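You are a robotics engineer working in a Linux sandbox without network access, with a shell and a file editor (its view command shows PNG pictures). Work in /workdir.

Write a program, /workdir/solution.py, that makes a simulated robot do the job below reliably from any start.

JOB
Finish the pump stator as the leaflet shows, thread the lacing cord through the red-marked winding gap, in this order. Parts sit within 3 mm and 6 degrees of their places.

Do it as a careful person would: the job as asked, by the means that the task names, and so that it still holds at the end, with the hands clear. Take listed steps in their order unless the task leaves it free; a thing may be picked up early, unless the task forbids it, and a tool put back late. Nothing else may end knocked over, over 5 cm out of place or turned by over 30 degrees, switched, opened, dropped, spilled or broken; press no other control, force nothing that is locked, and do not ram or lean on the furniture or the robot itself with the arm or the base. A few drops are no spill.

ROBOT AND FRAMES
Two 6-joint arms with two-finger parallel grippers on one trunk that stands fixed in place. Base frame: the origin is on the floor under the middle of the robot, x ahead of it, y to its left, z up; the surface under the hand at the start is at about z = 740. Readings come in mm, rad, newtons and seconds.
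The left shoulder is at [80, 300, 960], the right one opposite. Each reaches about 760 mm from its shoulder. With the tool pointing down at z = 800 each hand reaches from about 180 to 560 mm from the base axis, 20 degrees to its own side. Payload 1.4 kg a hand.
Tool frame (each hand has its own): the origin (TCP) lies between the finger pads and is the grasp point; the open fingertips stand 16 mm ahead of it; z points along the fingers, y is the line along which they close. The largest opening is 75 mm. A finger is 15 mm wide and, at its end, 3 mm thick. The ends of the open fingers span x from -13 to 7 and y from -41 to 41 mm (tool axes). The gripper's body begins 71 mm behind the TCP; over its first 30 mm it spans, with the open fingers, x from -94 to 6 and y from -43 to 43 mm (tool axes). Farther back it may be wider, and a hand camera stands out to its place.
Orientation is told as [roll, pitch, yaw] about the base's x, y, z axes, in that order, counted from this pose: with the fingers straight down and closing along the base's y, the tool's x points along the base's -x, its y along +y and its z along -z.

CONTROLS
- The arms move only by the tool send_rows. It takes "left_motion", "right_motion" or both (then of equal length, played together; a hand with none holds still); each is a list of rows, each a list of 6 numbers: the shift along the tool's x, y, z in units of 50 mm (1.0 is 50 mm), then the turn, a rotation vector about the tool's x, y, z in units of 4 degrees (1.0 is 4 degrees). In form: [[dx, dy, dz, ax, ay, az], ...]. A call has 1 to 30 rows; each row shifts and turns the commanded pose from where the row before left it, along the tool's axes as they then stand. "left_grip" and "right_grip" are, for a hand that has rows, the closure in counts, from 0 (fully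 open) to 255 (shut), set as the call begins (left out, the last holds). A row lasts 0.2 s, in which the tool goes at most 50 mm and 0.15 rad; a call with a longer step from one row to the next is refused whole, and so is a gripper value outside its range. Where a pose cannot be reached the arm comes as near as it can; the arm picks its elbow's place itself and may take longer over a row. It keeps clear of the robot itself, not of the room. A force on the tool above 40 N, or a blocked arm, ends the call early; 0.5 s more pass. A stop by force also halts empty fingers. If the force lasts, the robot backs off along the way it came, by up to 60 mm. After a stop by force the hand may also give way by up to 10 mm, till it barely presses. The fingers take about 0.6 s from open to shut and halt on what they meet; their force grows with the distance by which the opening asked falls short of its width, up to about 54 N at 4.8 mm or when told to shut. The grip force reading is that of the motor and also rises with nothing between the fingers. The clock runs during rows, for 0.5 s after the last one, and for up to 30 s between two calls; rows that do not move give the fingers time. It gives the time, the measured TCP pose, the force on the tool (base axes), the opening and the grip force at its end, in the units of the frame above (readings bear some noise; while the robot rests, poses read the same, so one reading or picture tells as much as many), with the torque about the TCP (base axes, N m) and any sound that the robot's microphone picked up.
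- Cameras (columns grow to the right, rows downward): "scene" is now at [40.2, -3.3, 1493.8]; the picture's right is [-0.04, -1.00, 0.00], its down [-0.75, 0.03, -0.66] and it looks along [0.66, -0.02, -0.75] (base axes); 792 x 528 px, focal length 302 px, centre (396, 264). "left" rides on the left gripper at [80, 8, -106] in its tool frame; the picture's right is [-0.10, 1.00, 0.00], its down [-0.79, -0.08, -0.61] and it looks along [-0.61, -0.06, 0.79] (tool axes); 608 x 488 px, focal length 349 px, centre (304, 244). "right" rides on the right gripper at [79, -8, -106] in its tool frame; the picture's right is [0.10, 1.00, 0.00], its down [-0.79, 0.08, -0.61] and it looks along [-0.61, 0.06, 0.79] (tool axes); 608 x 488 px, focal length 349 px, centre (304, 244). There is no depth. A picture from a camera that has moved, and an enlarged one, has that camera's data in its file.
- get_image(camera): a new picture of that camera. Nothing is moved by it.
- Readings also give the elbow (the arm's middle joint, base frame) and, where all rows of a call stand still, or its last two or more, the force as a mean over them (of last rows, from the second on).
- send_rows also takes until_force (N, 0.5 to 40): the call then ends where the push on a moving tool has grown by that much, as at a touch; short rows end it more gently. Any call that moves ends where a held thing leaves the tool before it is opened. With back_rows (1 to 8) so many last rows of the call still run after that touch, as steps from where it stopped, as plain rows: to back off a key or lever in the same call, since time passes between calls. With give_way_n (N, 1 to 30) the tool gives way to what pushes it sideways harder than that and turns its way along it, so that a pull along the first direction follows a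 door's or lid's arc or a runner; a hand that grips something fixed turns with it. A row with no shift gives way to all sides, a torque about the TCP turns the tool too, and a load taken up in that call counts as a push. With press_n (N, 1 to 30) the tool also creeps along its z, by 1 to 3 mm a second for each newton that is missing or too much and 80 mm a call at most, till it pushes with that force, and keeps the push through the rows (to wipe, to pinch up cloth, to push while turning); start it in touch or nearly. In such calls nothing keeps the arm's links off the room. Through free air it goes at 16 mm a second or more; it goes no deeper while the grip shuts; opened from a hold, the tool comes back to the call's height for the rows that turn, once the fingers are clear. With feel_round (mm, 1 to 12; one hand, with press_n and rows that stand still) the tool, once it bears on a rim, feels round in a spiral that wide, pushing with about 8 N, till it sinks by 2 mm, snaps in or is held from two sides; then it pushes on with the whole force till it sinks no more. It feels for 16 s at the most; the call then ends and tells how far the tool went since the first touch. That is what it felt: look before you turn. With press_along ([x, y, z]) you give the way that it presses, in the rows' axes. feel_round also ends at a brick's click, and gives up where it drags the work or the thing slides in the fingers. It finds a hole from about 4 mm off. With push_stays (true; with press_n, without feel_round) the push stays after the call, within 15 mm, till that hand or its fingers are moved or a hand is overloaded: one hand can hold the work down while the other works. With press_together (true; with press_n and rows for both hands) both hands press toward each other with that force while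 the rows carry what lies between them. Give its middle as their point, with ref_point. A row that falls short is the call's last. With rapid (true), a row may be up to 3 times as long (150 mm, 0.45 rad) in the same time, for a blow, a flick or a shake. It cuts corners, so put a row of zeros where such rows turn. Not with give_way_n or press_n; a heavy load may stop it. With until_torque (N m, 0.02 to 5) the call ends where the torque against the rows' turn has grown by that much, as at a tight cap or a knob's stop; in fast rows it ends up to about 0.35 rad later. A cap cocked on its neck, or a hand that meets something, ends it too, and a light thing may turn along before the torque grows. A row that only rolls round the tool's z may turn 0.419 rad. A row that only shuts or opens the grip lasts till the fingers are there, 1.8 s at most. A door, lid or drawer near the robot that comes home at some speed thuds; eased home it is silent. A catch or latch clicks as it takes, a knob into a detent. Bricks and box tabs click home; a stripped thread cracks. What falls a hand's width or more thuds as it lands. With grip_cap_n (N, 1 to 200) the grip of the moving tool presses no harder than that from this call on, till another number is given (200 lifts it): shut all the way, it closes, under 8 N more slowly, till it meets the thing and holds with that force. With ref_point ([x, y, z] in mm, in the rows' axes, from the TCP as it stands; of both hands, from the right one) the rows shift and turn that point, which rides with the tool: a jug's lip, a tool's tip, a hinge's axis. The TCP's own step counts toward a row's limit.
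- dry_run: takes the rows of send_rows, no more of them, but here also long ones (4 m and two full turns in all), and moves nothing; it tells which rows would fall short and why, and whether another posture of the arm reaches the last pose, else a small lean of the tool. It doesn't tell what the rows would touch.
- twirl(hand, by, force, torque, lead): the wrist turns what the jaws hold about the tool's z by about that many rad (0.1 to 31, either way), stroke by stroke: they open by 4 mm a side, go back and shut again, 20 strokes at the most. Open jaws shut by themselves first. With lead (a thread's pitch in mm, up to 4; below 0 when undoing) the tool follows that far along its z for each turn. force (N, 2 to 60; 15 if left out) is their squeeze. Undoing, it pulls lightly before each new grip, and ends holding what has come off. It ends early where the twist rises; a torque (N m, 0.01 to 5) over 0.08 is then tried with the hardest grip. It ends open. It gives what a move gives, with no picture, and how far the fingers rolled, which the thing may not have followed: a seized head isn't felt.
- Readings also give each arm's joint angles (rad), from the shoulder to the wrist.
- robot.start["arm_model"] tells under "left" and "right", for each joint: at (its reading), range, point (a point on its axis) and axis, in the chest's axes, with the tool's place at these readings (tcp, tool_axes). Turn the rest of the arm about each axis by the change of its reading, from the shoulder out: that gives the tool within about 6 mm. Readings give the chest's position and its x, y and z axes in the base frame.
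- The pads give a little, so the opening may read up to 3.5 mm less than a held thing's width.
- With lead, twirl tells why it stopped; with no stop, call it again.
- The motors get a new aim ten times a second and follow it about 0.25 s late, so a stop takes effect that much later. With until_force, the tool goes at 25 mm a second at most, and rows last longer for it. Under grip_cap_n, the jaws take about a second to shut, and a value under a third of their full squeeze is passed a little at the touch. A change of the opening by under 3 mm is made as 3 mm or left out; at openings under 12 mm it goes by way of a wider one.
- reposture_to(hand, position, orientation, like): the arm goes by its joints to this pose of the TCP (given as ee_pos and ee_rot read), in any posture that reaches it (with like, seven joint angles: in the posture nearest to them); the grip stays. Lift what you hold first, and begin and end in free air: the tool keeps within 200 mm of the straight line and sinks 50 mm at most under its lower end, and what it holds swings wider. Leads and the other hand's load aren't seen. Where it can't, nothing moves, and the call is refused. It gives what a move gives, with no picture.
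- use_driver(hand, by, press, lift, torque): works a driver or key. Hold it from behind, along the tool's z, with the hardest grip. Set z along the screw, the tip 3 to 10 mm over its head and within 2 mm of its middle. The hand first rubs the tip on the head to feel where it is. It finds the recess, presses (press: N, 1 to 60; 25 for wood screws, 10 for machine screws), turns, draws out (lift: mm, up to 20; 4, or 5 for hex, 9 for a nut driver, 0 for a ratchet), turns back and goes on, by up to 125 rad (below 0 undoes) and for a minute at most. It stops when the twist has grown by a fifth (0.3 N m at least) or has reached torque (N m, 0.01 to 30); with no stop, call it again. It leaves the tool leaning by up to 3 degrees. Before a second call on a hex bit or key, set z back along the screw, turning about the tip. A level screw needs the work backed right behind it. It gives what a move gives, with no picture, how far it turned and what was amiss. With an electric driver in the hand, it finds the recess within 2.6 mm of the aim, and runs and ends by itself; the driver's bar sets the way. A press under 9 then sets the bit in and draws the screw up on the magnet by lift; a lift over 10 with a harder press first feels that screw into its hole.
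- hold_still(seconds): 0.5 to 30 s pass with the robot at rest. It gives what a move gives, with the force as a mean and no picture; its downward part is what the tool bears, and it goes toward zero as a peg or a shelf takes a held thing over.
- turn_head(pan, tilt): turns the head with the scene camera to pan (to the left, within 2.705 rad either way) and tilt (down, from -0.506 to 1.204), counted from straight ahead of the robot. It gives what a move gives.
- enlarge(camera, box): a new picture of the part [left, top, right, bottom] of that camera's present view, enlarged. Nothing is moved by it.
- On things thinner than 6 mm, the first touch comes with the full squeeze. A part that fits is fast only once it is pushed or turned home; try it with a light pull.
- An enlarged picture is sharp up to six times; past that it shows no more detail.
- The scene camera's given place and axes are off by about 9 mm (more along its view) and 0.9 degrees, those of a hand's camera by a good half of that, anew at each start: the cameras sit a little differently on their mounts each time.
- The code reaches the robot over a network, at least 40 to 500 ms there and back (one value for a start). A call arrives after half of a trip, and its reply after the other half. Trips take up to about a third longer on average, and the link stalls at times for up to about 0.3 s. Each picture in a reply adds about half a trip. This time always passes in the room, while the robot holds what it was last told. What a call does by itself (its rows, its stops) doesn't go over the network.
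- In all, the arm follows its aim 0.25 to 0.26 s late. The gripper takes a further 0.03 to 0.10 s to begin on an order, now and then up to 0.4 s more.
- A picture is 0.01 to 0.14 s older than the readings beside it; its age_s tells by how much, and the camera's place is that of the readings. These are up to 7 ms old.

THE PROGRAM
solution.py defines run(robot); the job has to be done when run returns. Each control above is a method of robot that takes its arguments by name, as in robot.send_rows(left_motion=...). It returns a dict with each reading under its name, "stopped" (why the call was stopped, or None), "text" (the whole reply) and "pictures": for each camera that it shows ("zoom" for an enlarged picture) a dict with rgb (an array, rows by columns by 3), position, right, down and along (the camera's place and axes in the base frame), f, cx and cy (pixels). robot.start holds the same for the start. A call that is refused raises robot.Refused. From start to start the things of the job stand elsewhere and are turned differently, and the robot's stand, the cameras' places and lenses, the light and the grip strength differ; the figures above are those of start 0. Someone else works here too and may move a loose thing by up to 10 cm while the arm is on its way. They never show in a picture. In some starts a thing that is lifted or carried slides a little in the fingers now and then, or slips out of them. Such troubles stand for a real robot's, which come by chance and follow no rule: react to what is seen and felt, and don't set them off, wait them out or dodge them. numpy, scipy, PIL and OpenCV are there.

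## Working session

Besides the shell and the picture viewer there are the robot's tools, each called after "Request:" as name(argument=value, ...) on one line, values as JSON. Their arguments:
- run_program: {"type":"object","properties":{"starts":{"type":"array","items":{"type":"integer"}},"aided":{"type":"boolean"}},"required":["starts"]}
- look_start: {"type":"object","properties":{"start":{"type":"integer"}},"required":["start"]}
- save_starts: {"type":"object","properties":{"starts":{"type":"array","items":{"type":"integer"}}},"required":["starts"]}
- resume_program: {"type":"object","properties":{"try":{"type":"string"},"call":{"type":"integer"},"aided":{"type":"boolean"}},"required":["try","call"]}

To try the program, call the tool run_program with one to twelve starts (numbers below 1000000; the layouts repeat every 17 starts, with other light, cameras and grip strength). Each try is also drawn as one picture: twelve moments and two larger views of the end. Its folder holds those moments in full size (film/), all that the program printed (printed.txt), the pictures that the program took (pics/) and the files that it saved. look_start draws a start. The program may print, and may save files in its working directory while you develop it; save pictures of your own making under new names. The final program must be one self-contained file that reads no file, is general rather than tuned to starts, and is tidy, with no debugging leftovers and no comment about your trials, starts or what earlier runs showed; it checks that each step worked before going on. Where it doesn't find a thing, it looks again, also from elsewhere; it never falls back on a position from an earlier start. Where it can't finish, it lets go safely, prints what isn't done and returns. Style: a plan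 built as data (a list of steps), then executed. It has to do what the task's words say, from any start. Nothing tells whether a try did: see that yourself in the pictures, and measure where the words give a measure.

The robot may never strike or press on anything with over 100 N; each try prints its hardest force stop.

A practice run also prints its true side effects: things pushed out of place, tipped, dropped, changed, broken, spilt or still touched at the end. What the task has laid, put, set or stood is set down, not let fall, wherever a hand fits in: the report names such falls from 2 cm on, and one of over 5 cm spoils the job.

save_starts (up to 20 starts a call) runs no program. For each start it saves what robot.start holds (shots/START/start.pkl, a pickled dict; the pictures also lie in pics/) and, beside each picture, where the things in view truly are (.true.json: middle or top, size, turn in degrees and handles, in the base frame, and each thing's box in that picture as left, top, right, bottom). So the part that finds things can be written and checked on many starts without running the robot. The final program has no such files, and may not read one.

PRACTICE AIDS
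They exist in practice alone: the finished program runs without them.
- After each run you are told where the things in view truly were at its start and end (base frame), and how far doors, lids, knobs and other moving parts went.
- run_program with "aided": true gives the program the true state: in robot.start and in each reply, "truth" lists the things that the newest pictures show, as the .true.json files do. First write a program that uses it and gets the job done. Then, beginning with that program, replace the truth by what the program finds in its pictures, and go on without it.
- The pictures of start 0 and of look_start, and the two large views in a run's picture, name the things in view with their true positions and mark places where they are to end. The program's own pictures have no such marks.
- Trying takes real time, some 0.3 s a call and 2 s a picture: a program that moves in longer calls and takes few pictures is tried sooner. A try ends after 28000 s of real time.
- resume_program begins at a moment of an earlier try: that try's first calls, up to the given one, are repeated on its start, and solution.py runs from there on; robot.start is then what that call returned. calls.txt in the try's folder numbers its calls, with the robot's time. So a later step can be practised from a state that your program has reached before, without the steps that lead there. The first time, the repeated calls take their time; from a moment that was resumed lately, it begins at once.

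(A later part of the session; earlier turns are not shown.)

```bash
cd /workdir/dev; cat geom.py body.py arm.py
```

```text
import cv2
import numpy as np
from scipy.spatial.transform import Rotation

# ---------------------------------------------------------------- geometry

X, Y, Z = np.eye(3)
HERE = np.eye(4)
POINTING_DOWN = np.diag([-1.0, 1.0, -1.0])


def rot(vector):
    return cv2.Rodrigues(np.asarray(vector, float))[0]


def rotvec(R):
    return Rotation.from_matrix(R).as_rotvec()


def pose(R=np.eye(3), p=(0, 0, 0)):
    T = np.eye(4)
    T[:3, :3], T[:3, 3] = R, p
    return T


def shift(*p):
    return pose(p=np.ravel(p))


def turn(axis, degrees):
    return pose(rot(np.asarray(axis) * np.radians(degrees)))


def inv(T):
    return pose(T[:3, :3].T, -T[:3, :3].T @ T[:3, 3])


def apply(T, points):
    return np.asarray(points, float) @ T[:3, :3].T + T[:3, 3]


def unit(v):
    return v / np.maximum(np.linalg.norm(v, axis=-1, keepdims=True), 1e-9)


def nudged(T, twist):
    """T shifted by twist[:3] and turned about its own origin by twist[3:], in the outer axes."""
    return pose(rot(twist[3:]) @ T[:3, :3], T[:3, 3] + twist[:3])


def twist_to(A, B):
    return np.r_[B[:3, 3] - A[:3, 3], rotvec(B[:3, :3] @ A[:3, :3].T)]


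def apart(A, B):
    """Distance (mm) and angle (degrees) between two poses."""
    twist = twist_to(A, B)
    return np.linalg.norm(twist[:3]), np.degrees(np.linalg.norm(twist[3:]))


def tool_axes(heading, tilt):
    """The tool leaning from straight down by tilt toward heading (degrees), closing level."""
    return turn(Z, heading) @ turn(Y, -tilt) @ pose(POINTING_DOWN)


def station(angle, radius=0.0, z=0.0):
    """A frame on the stator: x points outward, y along the circle, z up."""
    return turn(Z, angle) @ shift(radius, 0, z)


def spread(mm, degrees):
    return np.r_[np.ones(3) * mm, np.ones(3) * np.radians(degrees)]


def box_distance(points, middle, half):
    beyond = np.abs(points - middle) - half
    return np.linalg.norm(np.maximum(beyond, 0), axis=-1) + np.minimum(beyond.max(-1), 0)


def rod_distance(points, a, b, radius):
    a, way = np.asarray(a, float), np.subtract(b, a)
    along = np.clip((points - a) @ way / (way @ way), 0, 1)
    return np.linalg.norm(points - a - along[..., None] * way, axis=-1) - radius


def box_corners(middle, half):
    return middle + np.array([(x, y, z) for x in (-1, 1) for y in (-1, 1) for z in (-1, 1)]) * half


def line(a, b, step):
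    return np.linspace(a, b, int(np.linalg.norm(np.subtract(b, a)) / step) + 2)
from shapes import *

# ---------------------------------------------------------------- the arm's build


class Linkage:
    """Joints: swing, shoulder, elbow, wrist pitch, wrist side, roll; all zero stands straight up."""

    LINKS = ((0, 0, 0), (20.0, 0, 0), (0, 0, 264.0), (0, 0, 252.2), (0, 0, 73.8), (0, 0, 0))
    AXES = (Z, Y, Y, Y, X, Z)
    TOOL = (43.5, 0, 166.7)
    LOW = np.array([-2.5, -1.5, 0.0, -1.29, -1.53, -2.05])
    HIGH = np.array([2.5, 2.05, 2.8, 1.77, 1.53, 2.05])

    def __init__(self, root):
        self.root = root

    def frames(self, joints):
        T, frames = self.root, []
        for link, axis, angle in zip(self.LINKS, self.AXES, joints):
            T = T @ pose(rot(axis * angle), link)
            frames.append(T)
        return frames + [T @ shift(self.TOOL)]

    def tool(self, joints):
        return self.frames(joints)[-1]

    def solve(self, T):
        """The joint angles for a tool pose, and how many mm the arm could stretch farther."""
        upper, fore, last = (link[2] for link in self.LINKS[2:5])
        T = inv(self.root) @ T
        wrist = T[:3, 3] - T[:3, :3] @ self.TOOL
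        swing = np.arctan2(wrist[1], wrist[0])
        R = rot(-Z * swing) @ T[:3, :3]
        pitch = np.pi - np.arctan2(R[0, 2], -R[2, 2])
        side, roll = -np.arcsin(np.clip(R[1, 2], -1, 1)), np.arctan2(R[1, 0], R[1, 1])
        ahead = np.hypot(*wrist[:2]) - self.LINKS[1][0] - last * np.sin(pitch)
        up = wrist[2] - last * np.cos(pitch)
        span = np.hypot(ahead, up)
        elbow = np.arccos(np.clip((span ** 2 - upper ** 2 - fore ** 2) / (2 * upper * fore), -1, 1))
        shoulder = np.arctan2(ahead, up) - np.arctan2(fore * np.sin(elbow), upper + fore * np.cos(elbow))
        return np.array([swing, shoulder, elbow, pitch - shoulder - elbow, side, roll]), upper + fore - span

    def spare(self, T, offsets=0.0):
        """What is left to the nearest limit, counting a degree of a joint as 2 mm of stretch."""
        joints, stretch = self.solve(T)
        joints = joints - offsets
        left = np.delete(np.minimum(joints - self.LOW, self.HIGH - joints), 2)
        return min(stretch, 2 * np.degrees(left.min()), 2 * np.degrees(self.HIGH[2] - joints[2]))


class Gripper:
    """The hand's shape in its tool frame."""

    FRONT, TIP, ROOT = 7.0, 16.0, -71.0
    BACK = ((-71, -47, -35, -19, -1, 16), (-88, -88, -64, -42, -24, -4.2))
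    THICK = ((-71, -45, -40, -10.2, 16), (22, 22, 20.4, 7.9, 3.3))
    BODY = ((-44, 0, -79), (50, 43, 8))
    MOTOR = ((-43.5, 0, -110), (-43.5, 0, -175), 31)

    def __init__(self, side):
        self.side = side
        self.camera = np.array([90, 8 * side, -120.0])
        self.stick = (self.camera * (0, 1, 1) - X * 15, self.camera, 6)
        self.stored = {}

    def balls(self, opening):
        """Rows of centre and radius that cover its surface."""
        opening = round(opening)
        if opening not in self.stored:
            skin = []
            for z in np.r_[np.arange(self.TIP, -14, -2.0), np.arange(-14, self.ROOT, -3.0)]:
                back, thick = np.interp(z, *self.BACK), np.interp(z, *self.THICK)
                rim = [line((self.FRONT, 0, z), (self.FRONT, thick, z), 3),
                       line((self.FRONT, thick, z), (back, thick, z), 3 if z > -14 else 9),
                       line((back, thick, z), (back, 0, z), 4)]
                skin += [(np.vstack(rim) + Y * opening / 2) * (1, side, 1) for side in (-1, 1)]
            middle, half = np.array(self.BODY)
            corners = [middle + half * (x, y, 1) for x, y in ((1, 1), (1, -1), (-1, -1), (-1, 1), (1, 1))]
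            skin += [line(a, b, 4) - Z * drop for a, b in zip(corners, corners[1:]) for drop in (0, 8, 16)]
            skin = np.vstack(skin)
            rods = [(line(a, b, radius / 2), radius) for a, b, radius in (self.MOTOR, self.stick)]
            rods.append((self.camera[None], 16))
            self.stored[opening] = np.vstack([np.c_[skin, np.zeros(len(skin))]]
                                             + [np.c_[spots, np.full(len(spots), r)] for spots, r in rods])
        return self.stored[opening]

    def distance(self, points, opening):
        x, y, z = points.T
        beside = np.abs(y) - opening / 2
        finger = np.max([x - self.FRONT, (np.interp(z, *self.BACK) - x) * 0.65, -beside,
                         (beside - np.interp(z, *self.THICK)) * 0.92, z - self.TIP, self.ROOT - z], 0)
        return np.min([finger, box_distance(points, *self.BODY), rod_distance(points, *self.MOTOR),
                       rod_distance(points, *self.stick), np.linalg.norm(points - self.camera, axis=1) - 16], 0)


class Fingers:
    """The fingers' outline as their own camera sees it."""

    OUTER = ((7, 3.3, 16), (7, 7.86, -10.15), (7, 20.36, -40))
    INNER = ((7, 0, 16), (-4.15, 0, 16), (-24, 1.26, -1), (-42, 2.89, -19))

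    def __init__(self, opening):
        rows = []
        for side in (-1, 1):
            for chain, outward in ((self.OUTER, Y * side), (self.INNER, Z - X / 2)):
                corners = (np.array(chain) + Y * opening / 2) * (1, side, 1)
                rows += [edge(a + unit(b - a), b - unit(b - a), outward, EITHER, 1.2)
                         for a, b in zip(corners, corners[1:])]
        self.rows = np.vstack(rows)

    def edges(self, eye):
        return self.rows
from body import *

# ---------------------------------------------------------------- moving an arm


class Trouble(Exception):
    """A step did not work out."""


def cross_matrix(v):
    return np.cross(np.eye(3), v)


class Arm:
    """An arm's readings, the joint angles it was last told, and what is known of its errors."""

    WIDEST = 75.0
    PLAY = np.radians([0.1, 0.06, 0.06, 0.12, 0.18, 0.2])

    def __init__(self, robot, name):
        self.robot, self.name = robot, name
        first, shoulder = np.add(robot.start["arm_model"][name]["point"][:2], robot.start["chest position"])
        self.on_base = Linkage(shift(first[0], first[1], shoulder[2]))
        self.linkage = Linkage(self.on_base.root)
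        self.gripper = Gripper(np.sign(first[1]))
        self.offsets = np.zeros(6)
        self.note(robot.start)
        self.told = self.read.copy()
        picture = robot.start["pictures"][name]
        self.mount = inv(self.tool) @ View(picture).told
        self.lens = picture["f"], np.array(picture["rgb"].shape[1::-1])
        self.held, self.in_hand, self.partner, self.stopped = None, None, None, None

    def note(self, reply):
        R = Rotation.from_euler("xyz", reply[self.name + "_ee_rot"]).as_matrix() @ POINTING_DOWN
        self.read = self.on_base.solve(pose(R, reply[self.name + "_ee_pos"]))[0]
        self.opening = reply[self.name + "_opening"]
        self.force = np.array(reply.get(self.name + "_mean force", reply[self.name + "_wrist_force"]))

    @property
    def joints(self):
        return self.read + self.offsets

    @property
    def tool(self):
        return self.linkage.tool(self.joints)

    @property
    def aim(self):
        """Where the tool would be if the joints did just as they were told."""
        return self.linkage.tool(self.told + self.offsets)

    @property
    def camera(self):
        return self.tool @ self.mount

    def joints_for(self, T):
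        return self.linkage.solve(T)[0]

    def spare(self, T):
        return self.linkage.spare(T, self.offsets)

    def limbs(self, joints):
        frames = self.linkage.frames(joints)
        elbow, wrist, hand = (frames[k][:3, 3] for k in (2, 3, 4))
        return frames[-1], [(elbow, wrist, 38), (wrist, hand, 52)]

    def balls(self, joints, opening, carrying=True):
        """The tool's pose, and rows of centre and radius that cover forearm, hand and load."""
        T, limbs = self.limbs(joints)
        hand = self.gripper.balls(opening)
        rows = [np.c_[apply(T, hand[:, :3]), hand[:, 3]]]
        rows += [np.insert(line(a, b, 25), 3, radius, 1) for a, b, radius in limbs]
        if self.held and carrying:
            rows.append(np.insert(apply(T @ self.in_hand, self.held.spots), 3, 0, 1))
        return T, np.vstack(rows)

    def distance(self, points, joints, opening):
        T, limbs = self.limbs(joints)
        found = np.min([rod_distance(points, *limb) for limb in limbs], 0)
        local = apply(inv(T), points)
        rough = np.linalg.norm(local - (0, 0, -70), axis=1) - 140
        near = rough < 30
        rough[near] = self.gripper.distance(local[near], opening)
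        return np.minimum(found, rough)

    def follow(self, path, opening=None, **options):
        """Run through these true joint angles, one row each; False if something stopped the arm."""
        if opening is not None:
            options[self.name + "_grip"] = int(np.clip(round(255 * (1 - opening / self.WIDEST)), 0, 255))
        for first in range(0, len(path), 30):
            chunk = np.array(path[first:first + 30]) - self.offsets
            poses = [self.linkage.tool(joints) for joints in [self.told, *chunk]]
            steps = [inv(a) @ b for a, b in zip(poses, poses[1:])]
            rows = [[*(step[:3, 3] / 50), *(np.degrees(rotvec(step[:3, :3])) / 4)] for step in steps]
            reply = self.robot.send_rows(**{self.name + "_motion": rows}, **options)
            for arm in (self, self.partner):
                arm.note(reply)
            self.stopped = reply["stopped"]
            self.told = self.read.copy() if self.stopped else chunk[-1]
            if self.stopped:
                return False
        return True

    def swing(self, start, goal, step=36.0):
        """Joint angles on the straight way between two postures, a row apart."""
        samples = [self.linkage.tool(joints) for joints in np.linspace(start, goal, 6)]
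        gaps = np.array([apart(a, b) for a, b in zip(samples, samples[1:])])
        rows = 5 * max((gaps / (step, min(step / 5, 7.5))).max(), np.abs(goal - start).max() / 5 / 0.14)
        return list(np.linspace(start, goal, int(rows) + 2)[1:])

    def straight(self, start, goal, step=12.0):
        """Joint angles on the straight way between two tool poses."""
        distance, angle = apart(start, goal)
        rows = int(max(distance / step, angle / min(step / 2, 7))) + 1
        twist = twist_to(start, goal)
        return [self.joints_for(nudged(start, twist * (k + 1) / rows)) for k in range(rows)]

    def glide(self, goal, step=12.0, pause=3, **options):
        path = self.straight(self.aim, goal, step)
        return self.follow(path + path[-1:] * pause, **options)

    def rest(self, rows=1, **options):
        return self.follow([self.told + self.offsets] * rows, **options)

    def sensitivity(self, point):
        """How a pose seen at this point shifts with each joint's offset and with the camera's mount."""
        frames = self.linkage.frames(self.joints)
        columns = []
        for T, axis in zip(frames, self.linkage.AXES):
            axis = T[:3, :3] @ axis
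            columns.append(np.r_[np.cross(axis, point - T[:3, 3]), axis])
        R, lever = frames[-1][:3, :3], point - frames[-1][:3, 3]
        return np.hstack([np.array(columns).T, np.block([[R, -cross_matrix(lever) @ R], [np.zeros((3, 3)), R]])])


class Calibration:
    """A Kalman filter over the robot's place at the stator, its joint offsets and its camera mounts."""

    def __init__(self, arms):
        self.slices = {arm: slice(6 + 12 * k, 18 + 12 * k) for k, arm in enumerate(arms)}
        each = np.r_[np.radians([1.0, 1.0, 1.0, 2.5, 2.5, 2.5]), spread(6, 0.5)]
        self.P = np.diag(np.r_[12, 12, 3, np.radians([0.01, 0.01, 1.0]), each, each] ** 2)

    def move_base(self, T):
        for arm in self.slices:
            arm.linkage.root = T @ arm.linkage.root

    def set_mount(self, arm, mount, covariance):
        arm.mount = mount
        block = slice(self.slices[arm].start + 6, self.slices[arm].stop)
        self.P[block, block] = covariance + np.diag(spread(0.3, 0.05) ** 2)

    def model(self, arm, point):
        H = np.zeros((6, len(self.P)))
        H[:, self.slices[arm]] = arm.sensitivity(point)
        H[:, :6] = np.eye(6)
        H[:3, 3:6] = -cross_matrix(point)
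        play = H[:, self.slices[arm]][:, :6] * arm.PLAY
        return H, play @ play.T + np.diag(spread(0.5, 0.1) ** 2)

    def doubt(self, arm, point):
        """The covariance of where this arm's camera would see a pose that is fixed to the bench."""
        H, noise = self.model(arm, point)
        return H @ self.P @ H.T + noise

    def learn(self, arm, seen, covariance):
        """Take in a sighting of the stator, given in the camera's frame."""
        total = np.zeros(len(self.P))
        for _ in range(3):
            found = arm.camera @ seen
            H, noise = self.model(arm, found[:3, 3])
            gain = self.P @ H.T @ np.linalg.inv(H @ self.P @ H.T + noise + 4 * covariance)
            change = gain @ (twist_to(found, HERE) + H @ total) - total
            total += change
            self.move_base(nudged(HERE, change[:6]))
            for each, block in self.slices.items():
                each.offsets = each.offsets + change[block][:6]
                each.mount = nudged(HERE, change[block][6:]) @ each.mount
        self.P = (np.eye(len(self.P)) - gain @ H) @ self.P
        joints = np.arange(6) + self.slices[arm].start
        self.P[joints, joints] += (0.3 * arm.PLAY) ** 2
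```

```bash
cd /workdir/dev; cat vision.py shapes.py
```

```text
from geom import *

# ---------------------------------------------------------------- fitting outlines to pictures

# A cue weighs the logarithms of red, green and blue so that the inside of an edge scores high.
DARK, DIM = (-0.6, -0.25, -0.15), (-1.6, -0.2, -0.2)
RED, BLUE, YELLOW = (1.3, -1.3, 0), (-0.8, 0, 0.8), (0, 1.0, -1.0)
GREEN, COPPER, WHITE, EITHER = (-1.5, 1.5, 0), (0.8, 0, -0.8), (-0.6, 0, 0.8), (0, 0, 0)


class View:
    """A picture with its camera's pose (x right, y down, z along)."""

    def __init__(self, picture, T=None):
        self.rgb = np.asarray(picture["rgb"])
        self.plain = self.rgb.astype(np.float32)
        self.log = np.log(self.plain + 12)
        self.f, self.centre = picture["f"], np.array([picture["cx"], picture["cy"]]) - 0.5
        axes = np.column_stack([picture[k] for k in ("right", "down", "along")])
        self.told = pose(Rotation.from_matrix(axes).as_matrix(), picture["position"])
        self.T = self.told if T is None else T
        self.size = np.array(self.rgb.shape[1::-1])
        self.screens = []
        self.slopes = {}

    def project(self, points):
        local = apply(inv(self.T), points)
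        depth = np.maximum(local[..., 2], 1.0)
        return self.centre + self.f * local[..., :2] / depth[..., None], depth

    def ray(self, pixel):
        xy = (np.asarray(pixel, float) - self.centre) / self.f
        return unit(np.concatenate([xy, np.ones_like(xy[..., :1])], -1) @ self.T[:3, :3].T)

    def at_height(self, pixel, z):
        ray, eye = self.ray(pixel), self.T[:3, 3]
        return eye + ray * ((z - eye[2]) / ray[..., 2])[..., None]

    def frames(self, points, border=4):
        pixels, depth = self.project(points)
        return ((pixels > border) & (pixels < self.size - 1 - border)).all(-1) & (depth > 20)

    def shows(self, points):
        shown = self.frames(points)
        for screen in self.screens:
            shown[shown] = ~hidden(points[shown], self.T[:3, 3], screen)
        return shown


def hidden(points, eye, solid):
    """Which of the points have something solid on the way to the eye."""
    if not len(points):
        return np.zeros(0, bool)
    span = np.linalg.norm(eye - points, axis=1)
    steps = np.r_[np.arange(2, 20, 1.5), np.arange(20, 150, 3.0), np.arange(150, 420, 9.0)]
    steps = steps[steps < span.max() - 20]
    spots = points[:, None] + unit(eye - points)[:, None] * steps[:, None]
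    return (solid(spots.reshape(-1, 3)).reshape(spots.shape[:2]) & (steps < span[:, None] - 20)).any(1)


def sample(image, pixels):
    flat = pixels.reshape(-1, pixels.shape[-2], 2).astype(np.float32)
    values = cv2.remap(image, flat, None, cv2.INTER_LINEAR, borderMode=cv2.BORDER_REPLICATE)
    return values.reshape(pixels.shape[:-1] + image.shape[2:])


def edge(a, b, outward, cue, step=1.5):
    """Rows of point, direction, outward direction and cue along a straight edge."""
    a, b = np.asarray(a, float), np.asarray(b, float)
    count = max(1, int(np.linalg.norm(b - a) / step))
    points = a + (b - a) * ((np.arange(count) + 0.5) / count)[:, None]
    return np.hstack([points, np.tile(np.r_[unit(b - a), outward, cue], (count, 1))])


def arc(radius, z, outward, cue, step, span=(0, 360), centre=(0, 0)):
    """The same along a level arc; outward is given as (radial, upward)."""
    count = max(1, int(np.radians(span[1] - span[0]) * radius / step))
    angles = np.radians(span[0] + (span[1] - span[0]) * (np.arange(count) + 0.5) / count)
    radial = np.c_[np.cos(angles), np.sin(angles), np.zeros(count)]
    return np.hstack([radial * radius + np.r_[centre, z], np.cross(Z, radial),
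                      radial * outward[0] + Z * outward[1], np.tile(cue, (count, 1))])


def moved(T, edges):
    R = T[:3, :3]
    return np.hstack([apply(T, edges[:, :3]), edges[:, 3:6] @ R.T, edges[:, 6:9] @ R.T, edges[:, 9:]])


def flanks(eye, centre, radius, low, high, cue, step=1.5):
    """The two contour lines of an upright cylinder."""
    toward = np.r_[eye[:2] - centre[:2], 0]
    lean = radius / np.linalg.norm(toward)
    rows = []
    for side in (-1, 1):
        normal = unit(toward) * lean + side * np.cross(Z, unit(toward)) * np.sqrt(max(1 - lean ** 2, 0))
        foot = np.r_[centre[:2], 0] + normal * radius
        rows.append(edge(foot + Z * low, foot + Z * high, normal, cue, step))
    return np.vstack(rows)


def contour(corners, eye, cue, step=1.2):
    """The contour of the convex body with these corners."""
    middle = corners.mean(0)
    sight = unit(middle - eye)
    across = unit(np.cross(sight, (0.31, 0.52, 0.8)))
    rays = corners - eye
    flat = np.c_[rays @ across, rays @ np.cross(sight, across)] / (rays @ sight)[:, None]
    ring = corners[cv2.convexHull((flat * 1000).astype(np.float32), returnPoints=False)[:, 0]]
    rows = []
    for a, b in zip(ring, np.roll(ring, -1, 0)):
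        outward = unit(np.cross(a - eye, b - eye))
        rows.append(edge(a, b, outward * np.sign(outward @ (a - middle)), cue, step))
    return np.vstack(rows)


def image_edges(view, edges):
    """Pixels of edge points and their outward unit normals in the picture."""
    pixels, depth = view.project(edges[:, :3])
    along = unit(view.project(edges[:, :3] + 0.1 * edges[:, 3:6])[0] - pixels)
    normals = np.c_[along[:, 1], -along[:, 0]]
    outward = view.project(edges[:, :3] + 0.1 * edges[:, 6:9])[0] - pixels
    return pixels, normals * np.where((normals * outward).sum(1) < 0, -1, 1)[:, None], depth


def contrast(difference, cues):
    """How well a step in colour (inside less outside) suits each edge's cue, from 0 to 1."""
    signed = np.einsum("n...c,nc->n...", difference, cues)
    unsigned = np.abs(difference).mean(-1)
    free = ~cues.any(1).reshape((-1,) + (1,) * (signed.ndim - 1))
    strength = np.maximum(np.where(free, unsigned, signed), 0)
    return strength / (strength + 0.25)


def falls(profile):
    """The drop from inside to outside at each place along profiles across edges."""
    return (2 * (profile[:, 2:-4] + profile[:, 1:-5] - profile[:, 4:-2] - profile[:, 5:-1])
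            + profile[:, :-6] - profile[:, 6:]) / 5


def seek_edges(view, edges, reach):
    """For each edge point, the offset (pixels) to the likeliest step within reach, and its strength."""
    pixels, normals, _ = image_edges(view, edges)
    pitch = max(0.5, reach / 12)
    half = int(np.ceil(reach / pitch)) + 8
    offsets = np.arange(-half, half + 1) * pitch
    along = np.c_[normals[:, 1], -normals[:, 0]]
    lines = pixels[:, None] + normals[:, None] * offsets[:, None]
    profile = sum(sample(view.plain, lines + along[:, None] * k) for k in (-2, -1, 0, 1, 2)) / 5
    steps, offsets = contrast(falls(np.log(profile + 12)), edges[:, 9:]), offsets[3:-3]
    here = steps[:, 4:-4]
    merit = here * (here >= steps[:, 3:-5]) * (here > steps[:, 5:-3]) * np.exp(-0.5 * (offsets[4:-4] / (0.6 * reach)) ** 2)
    rows, best = np.arange(len(edges)), merit.argmax(1) + 4
    strength = np.where(merit.max(1) > 0, steps[rows, best], 0)
    # Logarithms draw an edge toward its darker side, so its exact place is read from plain values.
    drops = falls(profile)
    drops = np.einsum("nkc,nc->nk", drops, unit(drops[rows, best]))
    for _ in range(3):
        best = best - 1 + np.argmax([drops[rows, best + k] for k in (-1, 0, 1)], 0)
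    a, b, c = (drops[rows, best + k] for k in (-1, 0, 1))
    fine = 0.5 * (a - c) / np.minimum(a - 2 * b + c, -1e-6)
    return offsets[best] + np.clip(fine, -0.5, 0.5) * pitch, strength


def seen_edges(shape, T, view):
    """The edges of a shape at pose T that the view shows, in the shape's frame."""
    eye = apply(inv(T), view.T[:3, 3])
    edges = shape.edges(eye)
    edges = edges[np.abs((unit(eye - edges[:, :3]) * edges[:, 3:6]).sum(1)) < 0.95]
    return edges[view.shows(apply(T, edges[:, :3]))]


class Fit:
    """A fitted pose, the share of its edges that were found, their number and its covariance."""

    def __init__(self, T, share=0.0, count=0, covariance=None):
        self.T, self.share, self.count, self.covariance = T, share, count, covariance


def refine(shape, views, T, doubt, reaches=(10, 6, 4, 2.5, 2), prior=None):
    """Pull the shape's edges onto the pictures' edges; doubt tells how far it may stray from prior."""
    prior = T if prior is None else prior
    stiffness = np.diag(1 / doubt ** 2) if doubt.ndim == 1 else np.linalg.inv(doubt)
    result = Fit(T)
    for reach in reaches:
        matches = []
        for view in views:
            local = seen_edges(shape, T, view)
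            if len(local) >= 4:
                edges = moved(T, local)
                pixels, normals, _ = image_edges(view, edges)
                offsets, strength = seek_edges(view, edges, reach)
                matches.append((view, local[:, :3], normals, (pixels * normals).sum(1) + offsets, strength))
        if not matches:
            return result
        strength = np.concatenate([match[4] for match in matches])
        for scale in (reach, reach / 2, reach / 3, max(reach / 5, 0.5)):
            rows, misses = [], []
            for view, local, normals, found, _ in matches:
                points = apply(T, local)
                pixels, depth = view.project(points)
                lean = -(normals * (pixels - view.centre)).sum(1) / view.f
                push = (np.c_[normals, lean] @ view.T[:3, :3].T) * (view.f / depth)[:, None]
                rows.append(np.hstack([push, np.cross(points - T[:3, 3], push)]))
                misses.append(found - (pixels * normals).sum(1))
            rows, misses = np.vstack(rows), np.concatenate(misses)
            weights = np.where(strength > 0.15, strength, 0) / (1 + (misses / scale) ** 2) ** 2
            weights = weights / max(1.5, reach / 2) ** 2
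            normal = rows.T @ (rows * weights[:, None]) + stiffness
            T = nudged(T, np.linalg.solve(normal, rows.T @ (misses * weights) + stiffness @ twist_to(T, prior)))
        good = (strength > 0.2) & (np.abs(misses) < 1.2)
        result = Fit(T, good.mean(), int(good.sum()), np.linalg.inv(normal))
    return result


def slide(shape, view, T, reach, blur=1.5):
    """Shift the shape across the picture, by up to reach pixels, to where its edges suit best."""
    edges = seen_edges(shape, T, view)
    if len(edges) < 8:
        return 0.0, T
    edges = moved(T, edges[::len(edges) // 250 + 1])
    pixels, normals, depth = image_edges(view, edges)
    smooth = cv2.GaussianBlur(view.log, (0, 0), blur * 0.7)
    steps = np.arange(-reach, reach + 1, blur * 1.3)
    shifts = np.stack(np.meshgrid(steps, steps), -1).reshape(-1, 2)
    spots, across = pixels[:, None] + shifts, normals[:, None] * blur * 1.2
    suits = contrast(sample(smooth, spots - across) - sample(smooth, spots + across), edges[:, 9:])
    score = suits.mean(0) * (1 - 0.15 * (shifts ** 2).sum(1) / reach ** 2)
    best = score.argmax()
    middle = pixels.mean(0)
    way = (view.ray(middle + shifts[best]) - view.ray(middle)) * depth.mean()
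    return score[best], shift(way) @ T


def locate(shape, views, T, doubt, tries=1, keep=3):
    """Find the shape near pose T: slide several guesses over the first view and refine the best."""
    view = views[0]
    deviation = doubt if doubt.ndim == 1 else np.sqrt(np.diag(doubt))
    scale = view.f / np.linalg.norm(T[:3, 3] - view.T[:3, 3])
    reach = float(np.clip(2.5 * deviation[:3].max() * scale, 6, 150))
    blur = max(1.5, reach / 26)
    sight = unit(T[:3, 3] - view.T[:3, 3])
    chance = np.random.default_rng(len(views) + tries)
    guesses = [T]
    for _ in range(tries - 1):
        twist = chance.multivariate_normal(np.zeros(6), np.diag(doubt ** 2) if doubt.ndim == 1 else doubt)
        guesses.append(nudged(T, np.r_[sight * (twist[:3] @ sight), twist[3:]]))
    slid = sorted((slide(shape, view, guess, reach, blur) for guess in guesses), key=lambda s: -s[0])
    reaches = (5 * blur, 3.5 * blur, 2.5 * blur, 4, 2.5, 2)
    fits = [refine(shape, views, guess, doubt, reaches, T) for _, guess in slid[:keep]]
    return max(fits, key=lambda fit: fit.share)


def scan(view, edges, middle, count):
    """The scores and level shifts with which these edges suit the picture best."""
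    edges = edges[::len(edges) // 90 + 1]
    pixels, normals, _ = image_edges(view, edges)
    cue = tuple(edges[0, 9:])
    if cue not in view.slopes:
        smooth = cv2.GaussianBlur(view.log @ np.float32(cue), (0, 0), 1.5)
        dx, dy = (cv2.Sobel(smooth, cv2.CV_32F, k, 1 - k)[::2, ::2] / 2 for k in (1, 0))
        steps = [np.maximum(-dx * np.cos(a) - dy * np.sin(a), 0) for a in np.arange(16) * np.pi / 8]
        view.slopes[cue] = [np.pad(step / (step + 0.25), 150) for step in steps]
    height, width = np.array(view.slopes[cue][0].shape) - 300
    score = np.zeros((height, width), np.float32)
    ways = np.round(np.arctan2(normals[:, 1], normals[:, 0]) * 8 / np.pi).astype(int) % 16
    corners = np.clip((pixels - view.project(middle)[0]) / 2 + 150, 0, 300).round().astype(int)
    for (column, row), way in zip(corners, ways):
        score += view.slopes[cue][way][row:row + height, column:column + width] / len(ways)
    rows, columns = np.nonzero(score == cv2.dilate(score, np.ones((15, 15), np.uint8)))
    return [(score[rows[k], columns[k]], view.at_height((2 * columns[k], 2 * rows[k]), middle[2]) - middle)
            for k in np.argsort(-score[rows, columns])[:count]]
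from vision import *

# ---------------------------------------------------------------- the stator and its parts

BENCH = -95.0


class Stator:
    """Its frame has the origin in the middle of the stack's top and x toward the open slots."""

    PITCH = 22.5
    BORE, TOOTH, OUTSIDE, STACK = 40.9, 6.23, 75.0, 50.0
    RING = (50.0, 70.0, 16.0, 31.0)
    SLOT, WEDGE_TOP = 44.4, 11.0
    GROOVE = 60.0
    LEAD, COLLAR_TOP, LEAD_TOP, COLLAR, WIRE = 66.0, 39.0, 93.0, 4.25, 1.4
    LEADS = {"blue": 112.5, "yellow": 90.0, "red": 67.5}
    OPEN_SLOTS = (-56.25, -33.75, -11.25, 11.25, 33.75, 56.25)
    POCKETS = (22.5, -22.5, -67.5)
    TIES = (45, 0, -45, -90, 135, 157.5, 180, -157.5)
    GAP = -135.0
    CUFF = (47.0, 61.0, 6.1, 1.25)
    MARK = (4.55, 16.5, 62.0)
    POSTS = (180, 60, -60)
    TIE = (1.8, 49.0, 71.0, 32.0)

    def __init__(self):
        self.spots = np.vstack([line(station(angle, self.LEAD, 36)[:3, 3], station(angle, self.LEAD, 92)[:3, 3], 3)
                                for angle in self.LEADS.values()])
        self.sleeved = set()
        self.wedged = {a for a in np.arange(-168.75, 180, self.PITCH) if a not in self.OPEN_SLOTS}

    def solid(self, points):
        x, y, z = points.T
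        radius, angle = np.hypot(x, y), np.degrees(np.arctan2(y, x))
        beside = np.abs(np.radians(angle % self.PITCH - self.PITCH / 2)) * radius
        inner, outer, low, high = self.RING
        stack = (z < -0.3) & (radius > self.BORE + 0.8) & (radius < self.OUTSIDE - 0.4)
        ring = ((radius - (inner + outer) / 2) / 10.8) ** 4 + ((z - (low + high) / 2) / 8.3) ** 4 < 1
        legs = (z > 0) & (z < high - 5) & (radius > 48.5) & (radius < 61) & (beside < 4.3 + np.maximum(z - 8, 0) / 2)
        wedges = (z < self.WEDGE_TOP - 0.4) & (np.abs(radius - self.SLOT) < 1.2) & (beside < 4.2)
        return stack | ring | legs | (wedges & np.isin(self.slot_of(points), list(self.wedged)))

    def distance(self, points):
        flat = np.c_[np.hypot(points[:, 0], points[:, 1]), points[:, 2]]
        found = [box_distance(flat, (58, -45), (17, 45)), box_distance(flat, (60, 23.5), (6.5, 4)) - 4.5,
                 box_distance(flat, (54, 8), (7, 8)), box_distance(flat, (47, -91), (47, 4))]
        found += [box_distance(apply(inv(station(angle)), points), (85, 0, -58), (12, 10, 35)) for angle in self.POSTS]
        for angle in self.LEADS.values():
            foot = station(angle, self.LEAD)[:3, 3]
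            found.append(rod_distance(points, foot + Z * 31, foot + Z * (self.LEAD_TOP - 1.5), 1.5))
            found.append(rod_distance(points, foot + Z * 31, foot + Z * 36, self.COLLAR))
        found.append(np.where(np.isin(self.slot_of(points), list(self.wedged)),
                              box_distance(flat, (self.SLOT, 0), (1.6, self.WEDGE_TOP)), np.inf))
        return np.min(found, 0)

    def slot_of(self, points):
        return (np.degrees(np.arctan2(points[:, 1], points[:, 0])) // self.PITCH + 0.5) * self.PITCH

    def features(self, eye):
        def facing(T, sign):
            return sign * apply(inv(T), eye)[0] > 0.3 * np.linalg.norm(eye[:2] - T[:2, 3])

        for angle in np.arange(0, 360, self.PITCH):
            T, w = station(angle, self.BORE), self.TOOTH
            if facing(T, -1):
                yield "tooth top", moved(T, edge((0, 1 - w, 0), (0, w - 1, 0), Z, DARK, 1.2))
                for side in (-1, 1):
                    yield "tooth side", moved(T, edge((0, side * w, -1), (0, side * w, -25), side * Y, DIM, 2))
        for angle in self.wedged:
            T = station(angle, self.SLOT)
            yield "wedge", moved(T, box_edges(apply(inv(T), eye), (1.5, 4.5), 2, self.WEDGE_TOP, RED, foot=False))
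        for colour, angle in self.LEADS.items():
            centre = station(angle, self.LEAD)[:3, 3]
            cue = {"blue": BLUE, "yellow": (-1.0, 1.4, -0.3), "red": (0.4, -1.4, 1.0)}[colour]
            yield "collar", flanks(eye, centre, self.COLLAR, self.COLLAR_TOP - 7, self.COLLAR_TOP - 1, cue, 0.7)
            if colour not in self.sleeved:
                yield "lead", flanks(eye, centre, self.WIRE, self.COLLAR_TOP + 3, self.LEAD_TOP - 2, EITHER, 2.5)
                away = unit(np.r_[centre[:2] - eye[:2], 0]) * np.sign(eye[2] - self.LEAD_TOP)
                top, across = centre + Z * self.LEAD_TOP + away * 0.8, np.cross(Z, away) * 0.5
                yield "lead top", edge(top - across, top + across, Z + away, EITHER, 0.2)
        half, drop, start = self.MARK
        for radius, sign in ((self.OUTSIDE + 0.1, 1), (self.BORE - 0.1, -1)):
            T = station(self.GAP, radius)
            if facing(T, sign):
                for side in (-1, 1):
                    yield f"mark{sign}", moved(T, edge((0, side * half, -1), (0, side * half, 1 - drop), side * Y, RED, 1))
                yield f"mark foot{sign}", moved(T, edge((0, 1 - half, -drop), (0, half - 1, -drop), -Z, RED, 0.4))
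        if eye[2] > 15:
            T = station(self.GAP)
            yield "mark end", moved(T, edge((start, 1 - half, 0), (start, half - 1, 0), -X, RED, 0.6))
            for side in (-1, 1):
                yield "mark top", moved(T, edge((start + 1, side * half, 0), (74, side * half, 0), side * Y, RED, 1))
            rim = arc(self.OUTSIDE, 0, (1, 0), EITHER, 3)
            yield "rim", rim[(unit(eye - rim[:, :3]) * rim[:, 6:9]).sum(1) < 0]
        for angle in self.TIES:
            T = station(angle)
            half, inner, outer, top = self.TIE
            sight = unit(apply(inv(T), eye) - (60, 0, top))
            for side in (-1, 1):
                if sight[2] > 0.3 and abs(sight[1]) < 1.2 * sight[2]:
                    yield f"tie top {angle} {side}", moved(T, edge((56, side * half, top), (64, side * half, top), side * Y, WHITE, 1.2))
                for radius, sign in ((inner, -1), (outer, 1)):
                    if sign * sight[0] > 0.6:
                        yield f"tie{sign} {angle} {side}", moved(T, edge((radius, side * half, 20), (radius, side * half, 27), side * Y, WHITE, 1.2))
        if np.hypot(*eye[:2]) > self.OUTSIDE + 5:
            yield "stack", flanks(eye, np.zeros(3), self.OUTSIDE, -25, -1, EITHER, 1.5)

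    def edges(self, eye):
        rows = np.vstack([rows for _, rows in self.features(eye)])
        return rows[~hidden(rows[:, :3], eye, self.solid)]


def box_edges(eye, half, low, high, cue, foot=True, trim=0.8, step=1.5):
    """The contour of an upright box."""
    lows, highs = np.r_[-half[0], -half[1], low], np.r_[half[0], half[1], high]
    rows = []
    for along in range(3):
        i, j = (along + 1) % 3, (along + 2) % 3
        for si in (-1, 1):
            for sj in (-1, 1):
                corner = np.where(np.eye(3)[i] * si + np.eye(3)[j] * sj > 0, highs, lows)
                on_foot = along != 2 and corner[2] == low
                if ((eye[i] - corner[i]) * si > 0) != ((eye[j] - corner[j]) * sj > 0) and (foot or not on_foot):
                    a, b = corner.copy(), corner.copy()
                    a[along], b[along] = lows[along] + trim, highs[along] - trim
                    rows.append(edge(a, b, np.eye(3)[i] * si + np.eye(3)[j] * sj, cue, step))
    return np.vstack(rows) if rows else np.zeros((0, 12))


def level_ring(half, z):
    return np.array([(x * half[0], y * half[1], z) for x in (-1, 1) for y in (-1, 1)])


class Part:
    """A loose part. Its frame has the origin at the end that goes in first, and z along its length."""

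    def __init__(self, T):
        self.T = T
        self.middle = Z * self.LENGTH / 2
        self.half = np.r_[self.HALF, self.LENGTH / 2]
        self.spots = np.vstack([line(corner, corner + Z * self.LENGTH, 4) for corner in level_ring(self.HALF, 0)])

    def edges(self, eye):
        return contour(self.CORNERS, eye, self.CUE)

    def distance(self, points):
        return box_distance(points, self.middle, self.half)

    @property
    def centre(self):
        return apply(self.T, self.middle)


class Wedge(Part):
    NAME, CUE, HALF, LENGTH = "slot wedge", (1.0, -1.4, 0), (1.5, 4.5), 62.0
    FOOT, RACK = 8.0, 28.0
    CORNERS = np.vstack([level_ring((1, 3.5), 0), level_ring(HALF, 2), level_ring(HALF, 60), level_ring((1, 3.5), 62)])


class Sleeve(Part):
    HALF, LENGTH = (4.0, 4.0), 45.0
    FOOT, RACK = 20.0, 20.0
    CORNERS = np.array([station(angle, radius, z)[:3, 3] for angle in range(0, 360, 15)
                        for radius, z in ((3.6, 0), (4.02, 0.4), (4.02, 44.6), (3.6, 45))])

    def distance(self, points):
        return box_distance(np.c_[np.hypot(points[:, 0], points[:, 1]), points[:, 2]], (0, 22.5), (4, 22.5))


class BlueSleeve(Sleeve):
    NAME, CUE, COLOUR = "blue sleeve", BLUE, "blue"


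class YellowSleeve(Sleeve):
    NAME, CUE, COLOUR = "yellow sleeve", YELLOW, "yellow"


class RedSleeve(Sleeve):
    NAME, CUE, COLOUR = "red sleeve", RED, "red"


class Separator(Part):
    """A thin sheet, bent round a centre that lies on its -x."""

    NAME, CUE, HALF, LENGTH = "phase separator", (-1.0, 2.0, -1.0), (0.5, 17.0), 28.0
    FOOT, RACK = 12.0, 20.0
    RADIUS, SPAN = 60.0, 16.3

    def __init__(self, T):
        super().__init__(T)
        self.spots = np.array([self.on_sheet(angle, z) for angle in np.linspace(-self.SPAN, self.SPAN, 9)
                               for z in np.linspace(0, self.LENGTH, 6)])

    def on_sheet(self, angle, z, out=0.0):
        return station(angle, self.RADIUS + out, z)[:3, 3] - X * self.RADIUS

    def edges(self, eye):
        rows = []
        angles = np.linspace(-self.SPAN, self.SPAN, 9)
        for z, up in ((0, -1), (self.LENGTH, 1)):
            for a, b in zip(angles, angles[1:]):
                normal, sight = station((a + b) / 2)[:3, 0], unit(eye - self.on_sheet((a + b) / 2, z))
                if abs(normal @ sight) > 0.1:
                    out = -self.HALF[0] * np.sign(normal @ sight) * np.sign(sight[2] * up)
                    rows.append(edge(self.on_sheet(a, z, out), self.on_sheet(b, z, out), Z * up, self.CUE, 1.2))
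        for side in (-1, 1):
            normal, along = station(side * self.SPAN)[:3, :2].T * [[1], [side]]
            sight = unit(eye - self.on_sheet(side * self.SPAN, 14))
            out = -self.HALF[0] * np.sign(normal @ sight) * np.sign(along @ sight)
            ends = [self.on_sheet(side * self.SPAN, z, out) for z in (0, self.LENGTH)]
            rows.append(edge(*ends, along, self.CUE, 1.2))
        return np.vstack(rows)

    def distance(self, points):
        x, y, z = (points + X * self.RADIUS).T
        return box_distance(np.c_[np.hypot(x, y) - self.RADIUS, np.arctan2(y, x) * self.RADIUS, z], self.middle, self.half)


class Bodkin(Part):
    NAME, CUE, HALF, LENGTH = "lacing bodkin", YELLOW, (1.5, 2.5), 58.0
    CORNERS = np.vstack([level_ring((0.6, 0.6), 0), level_ring(HALF, 7), level_ring(HALF, 57), level_ring((1, 2), 58)])
```

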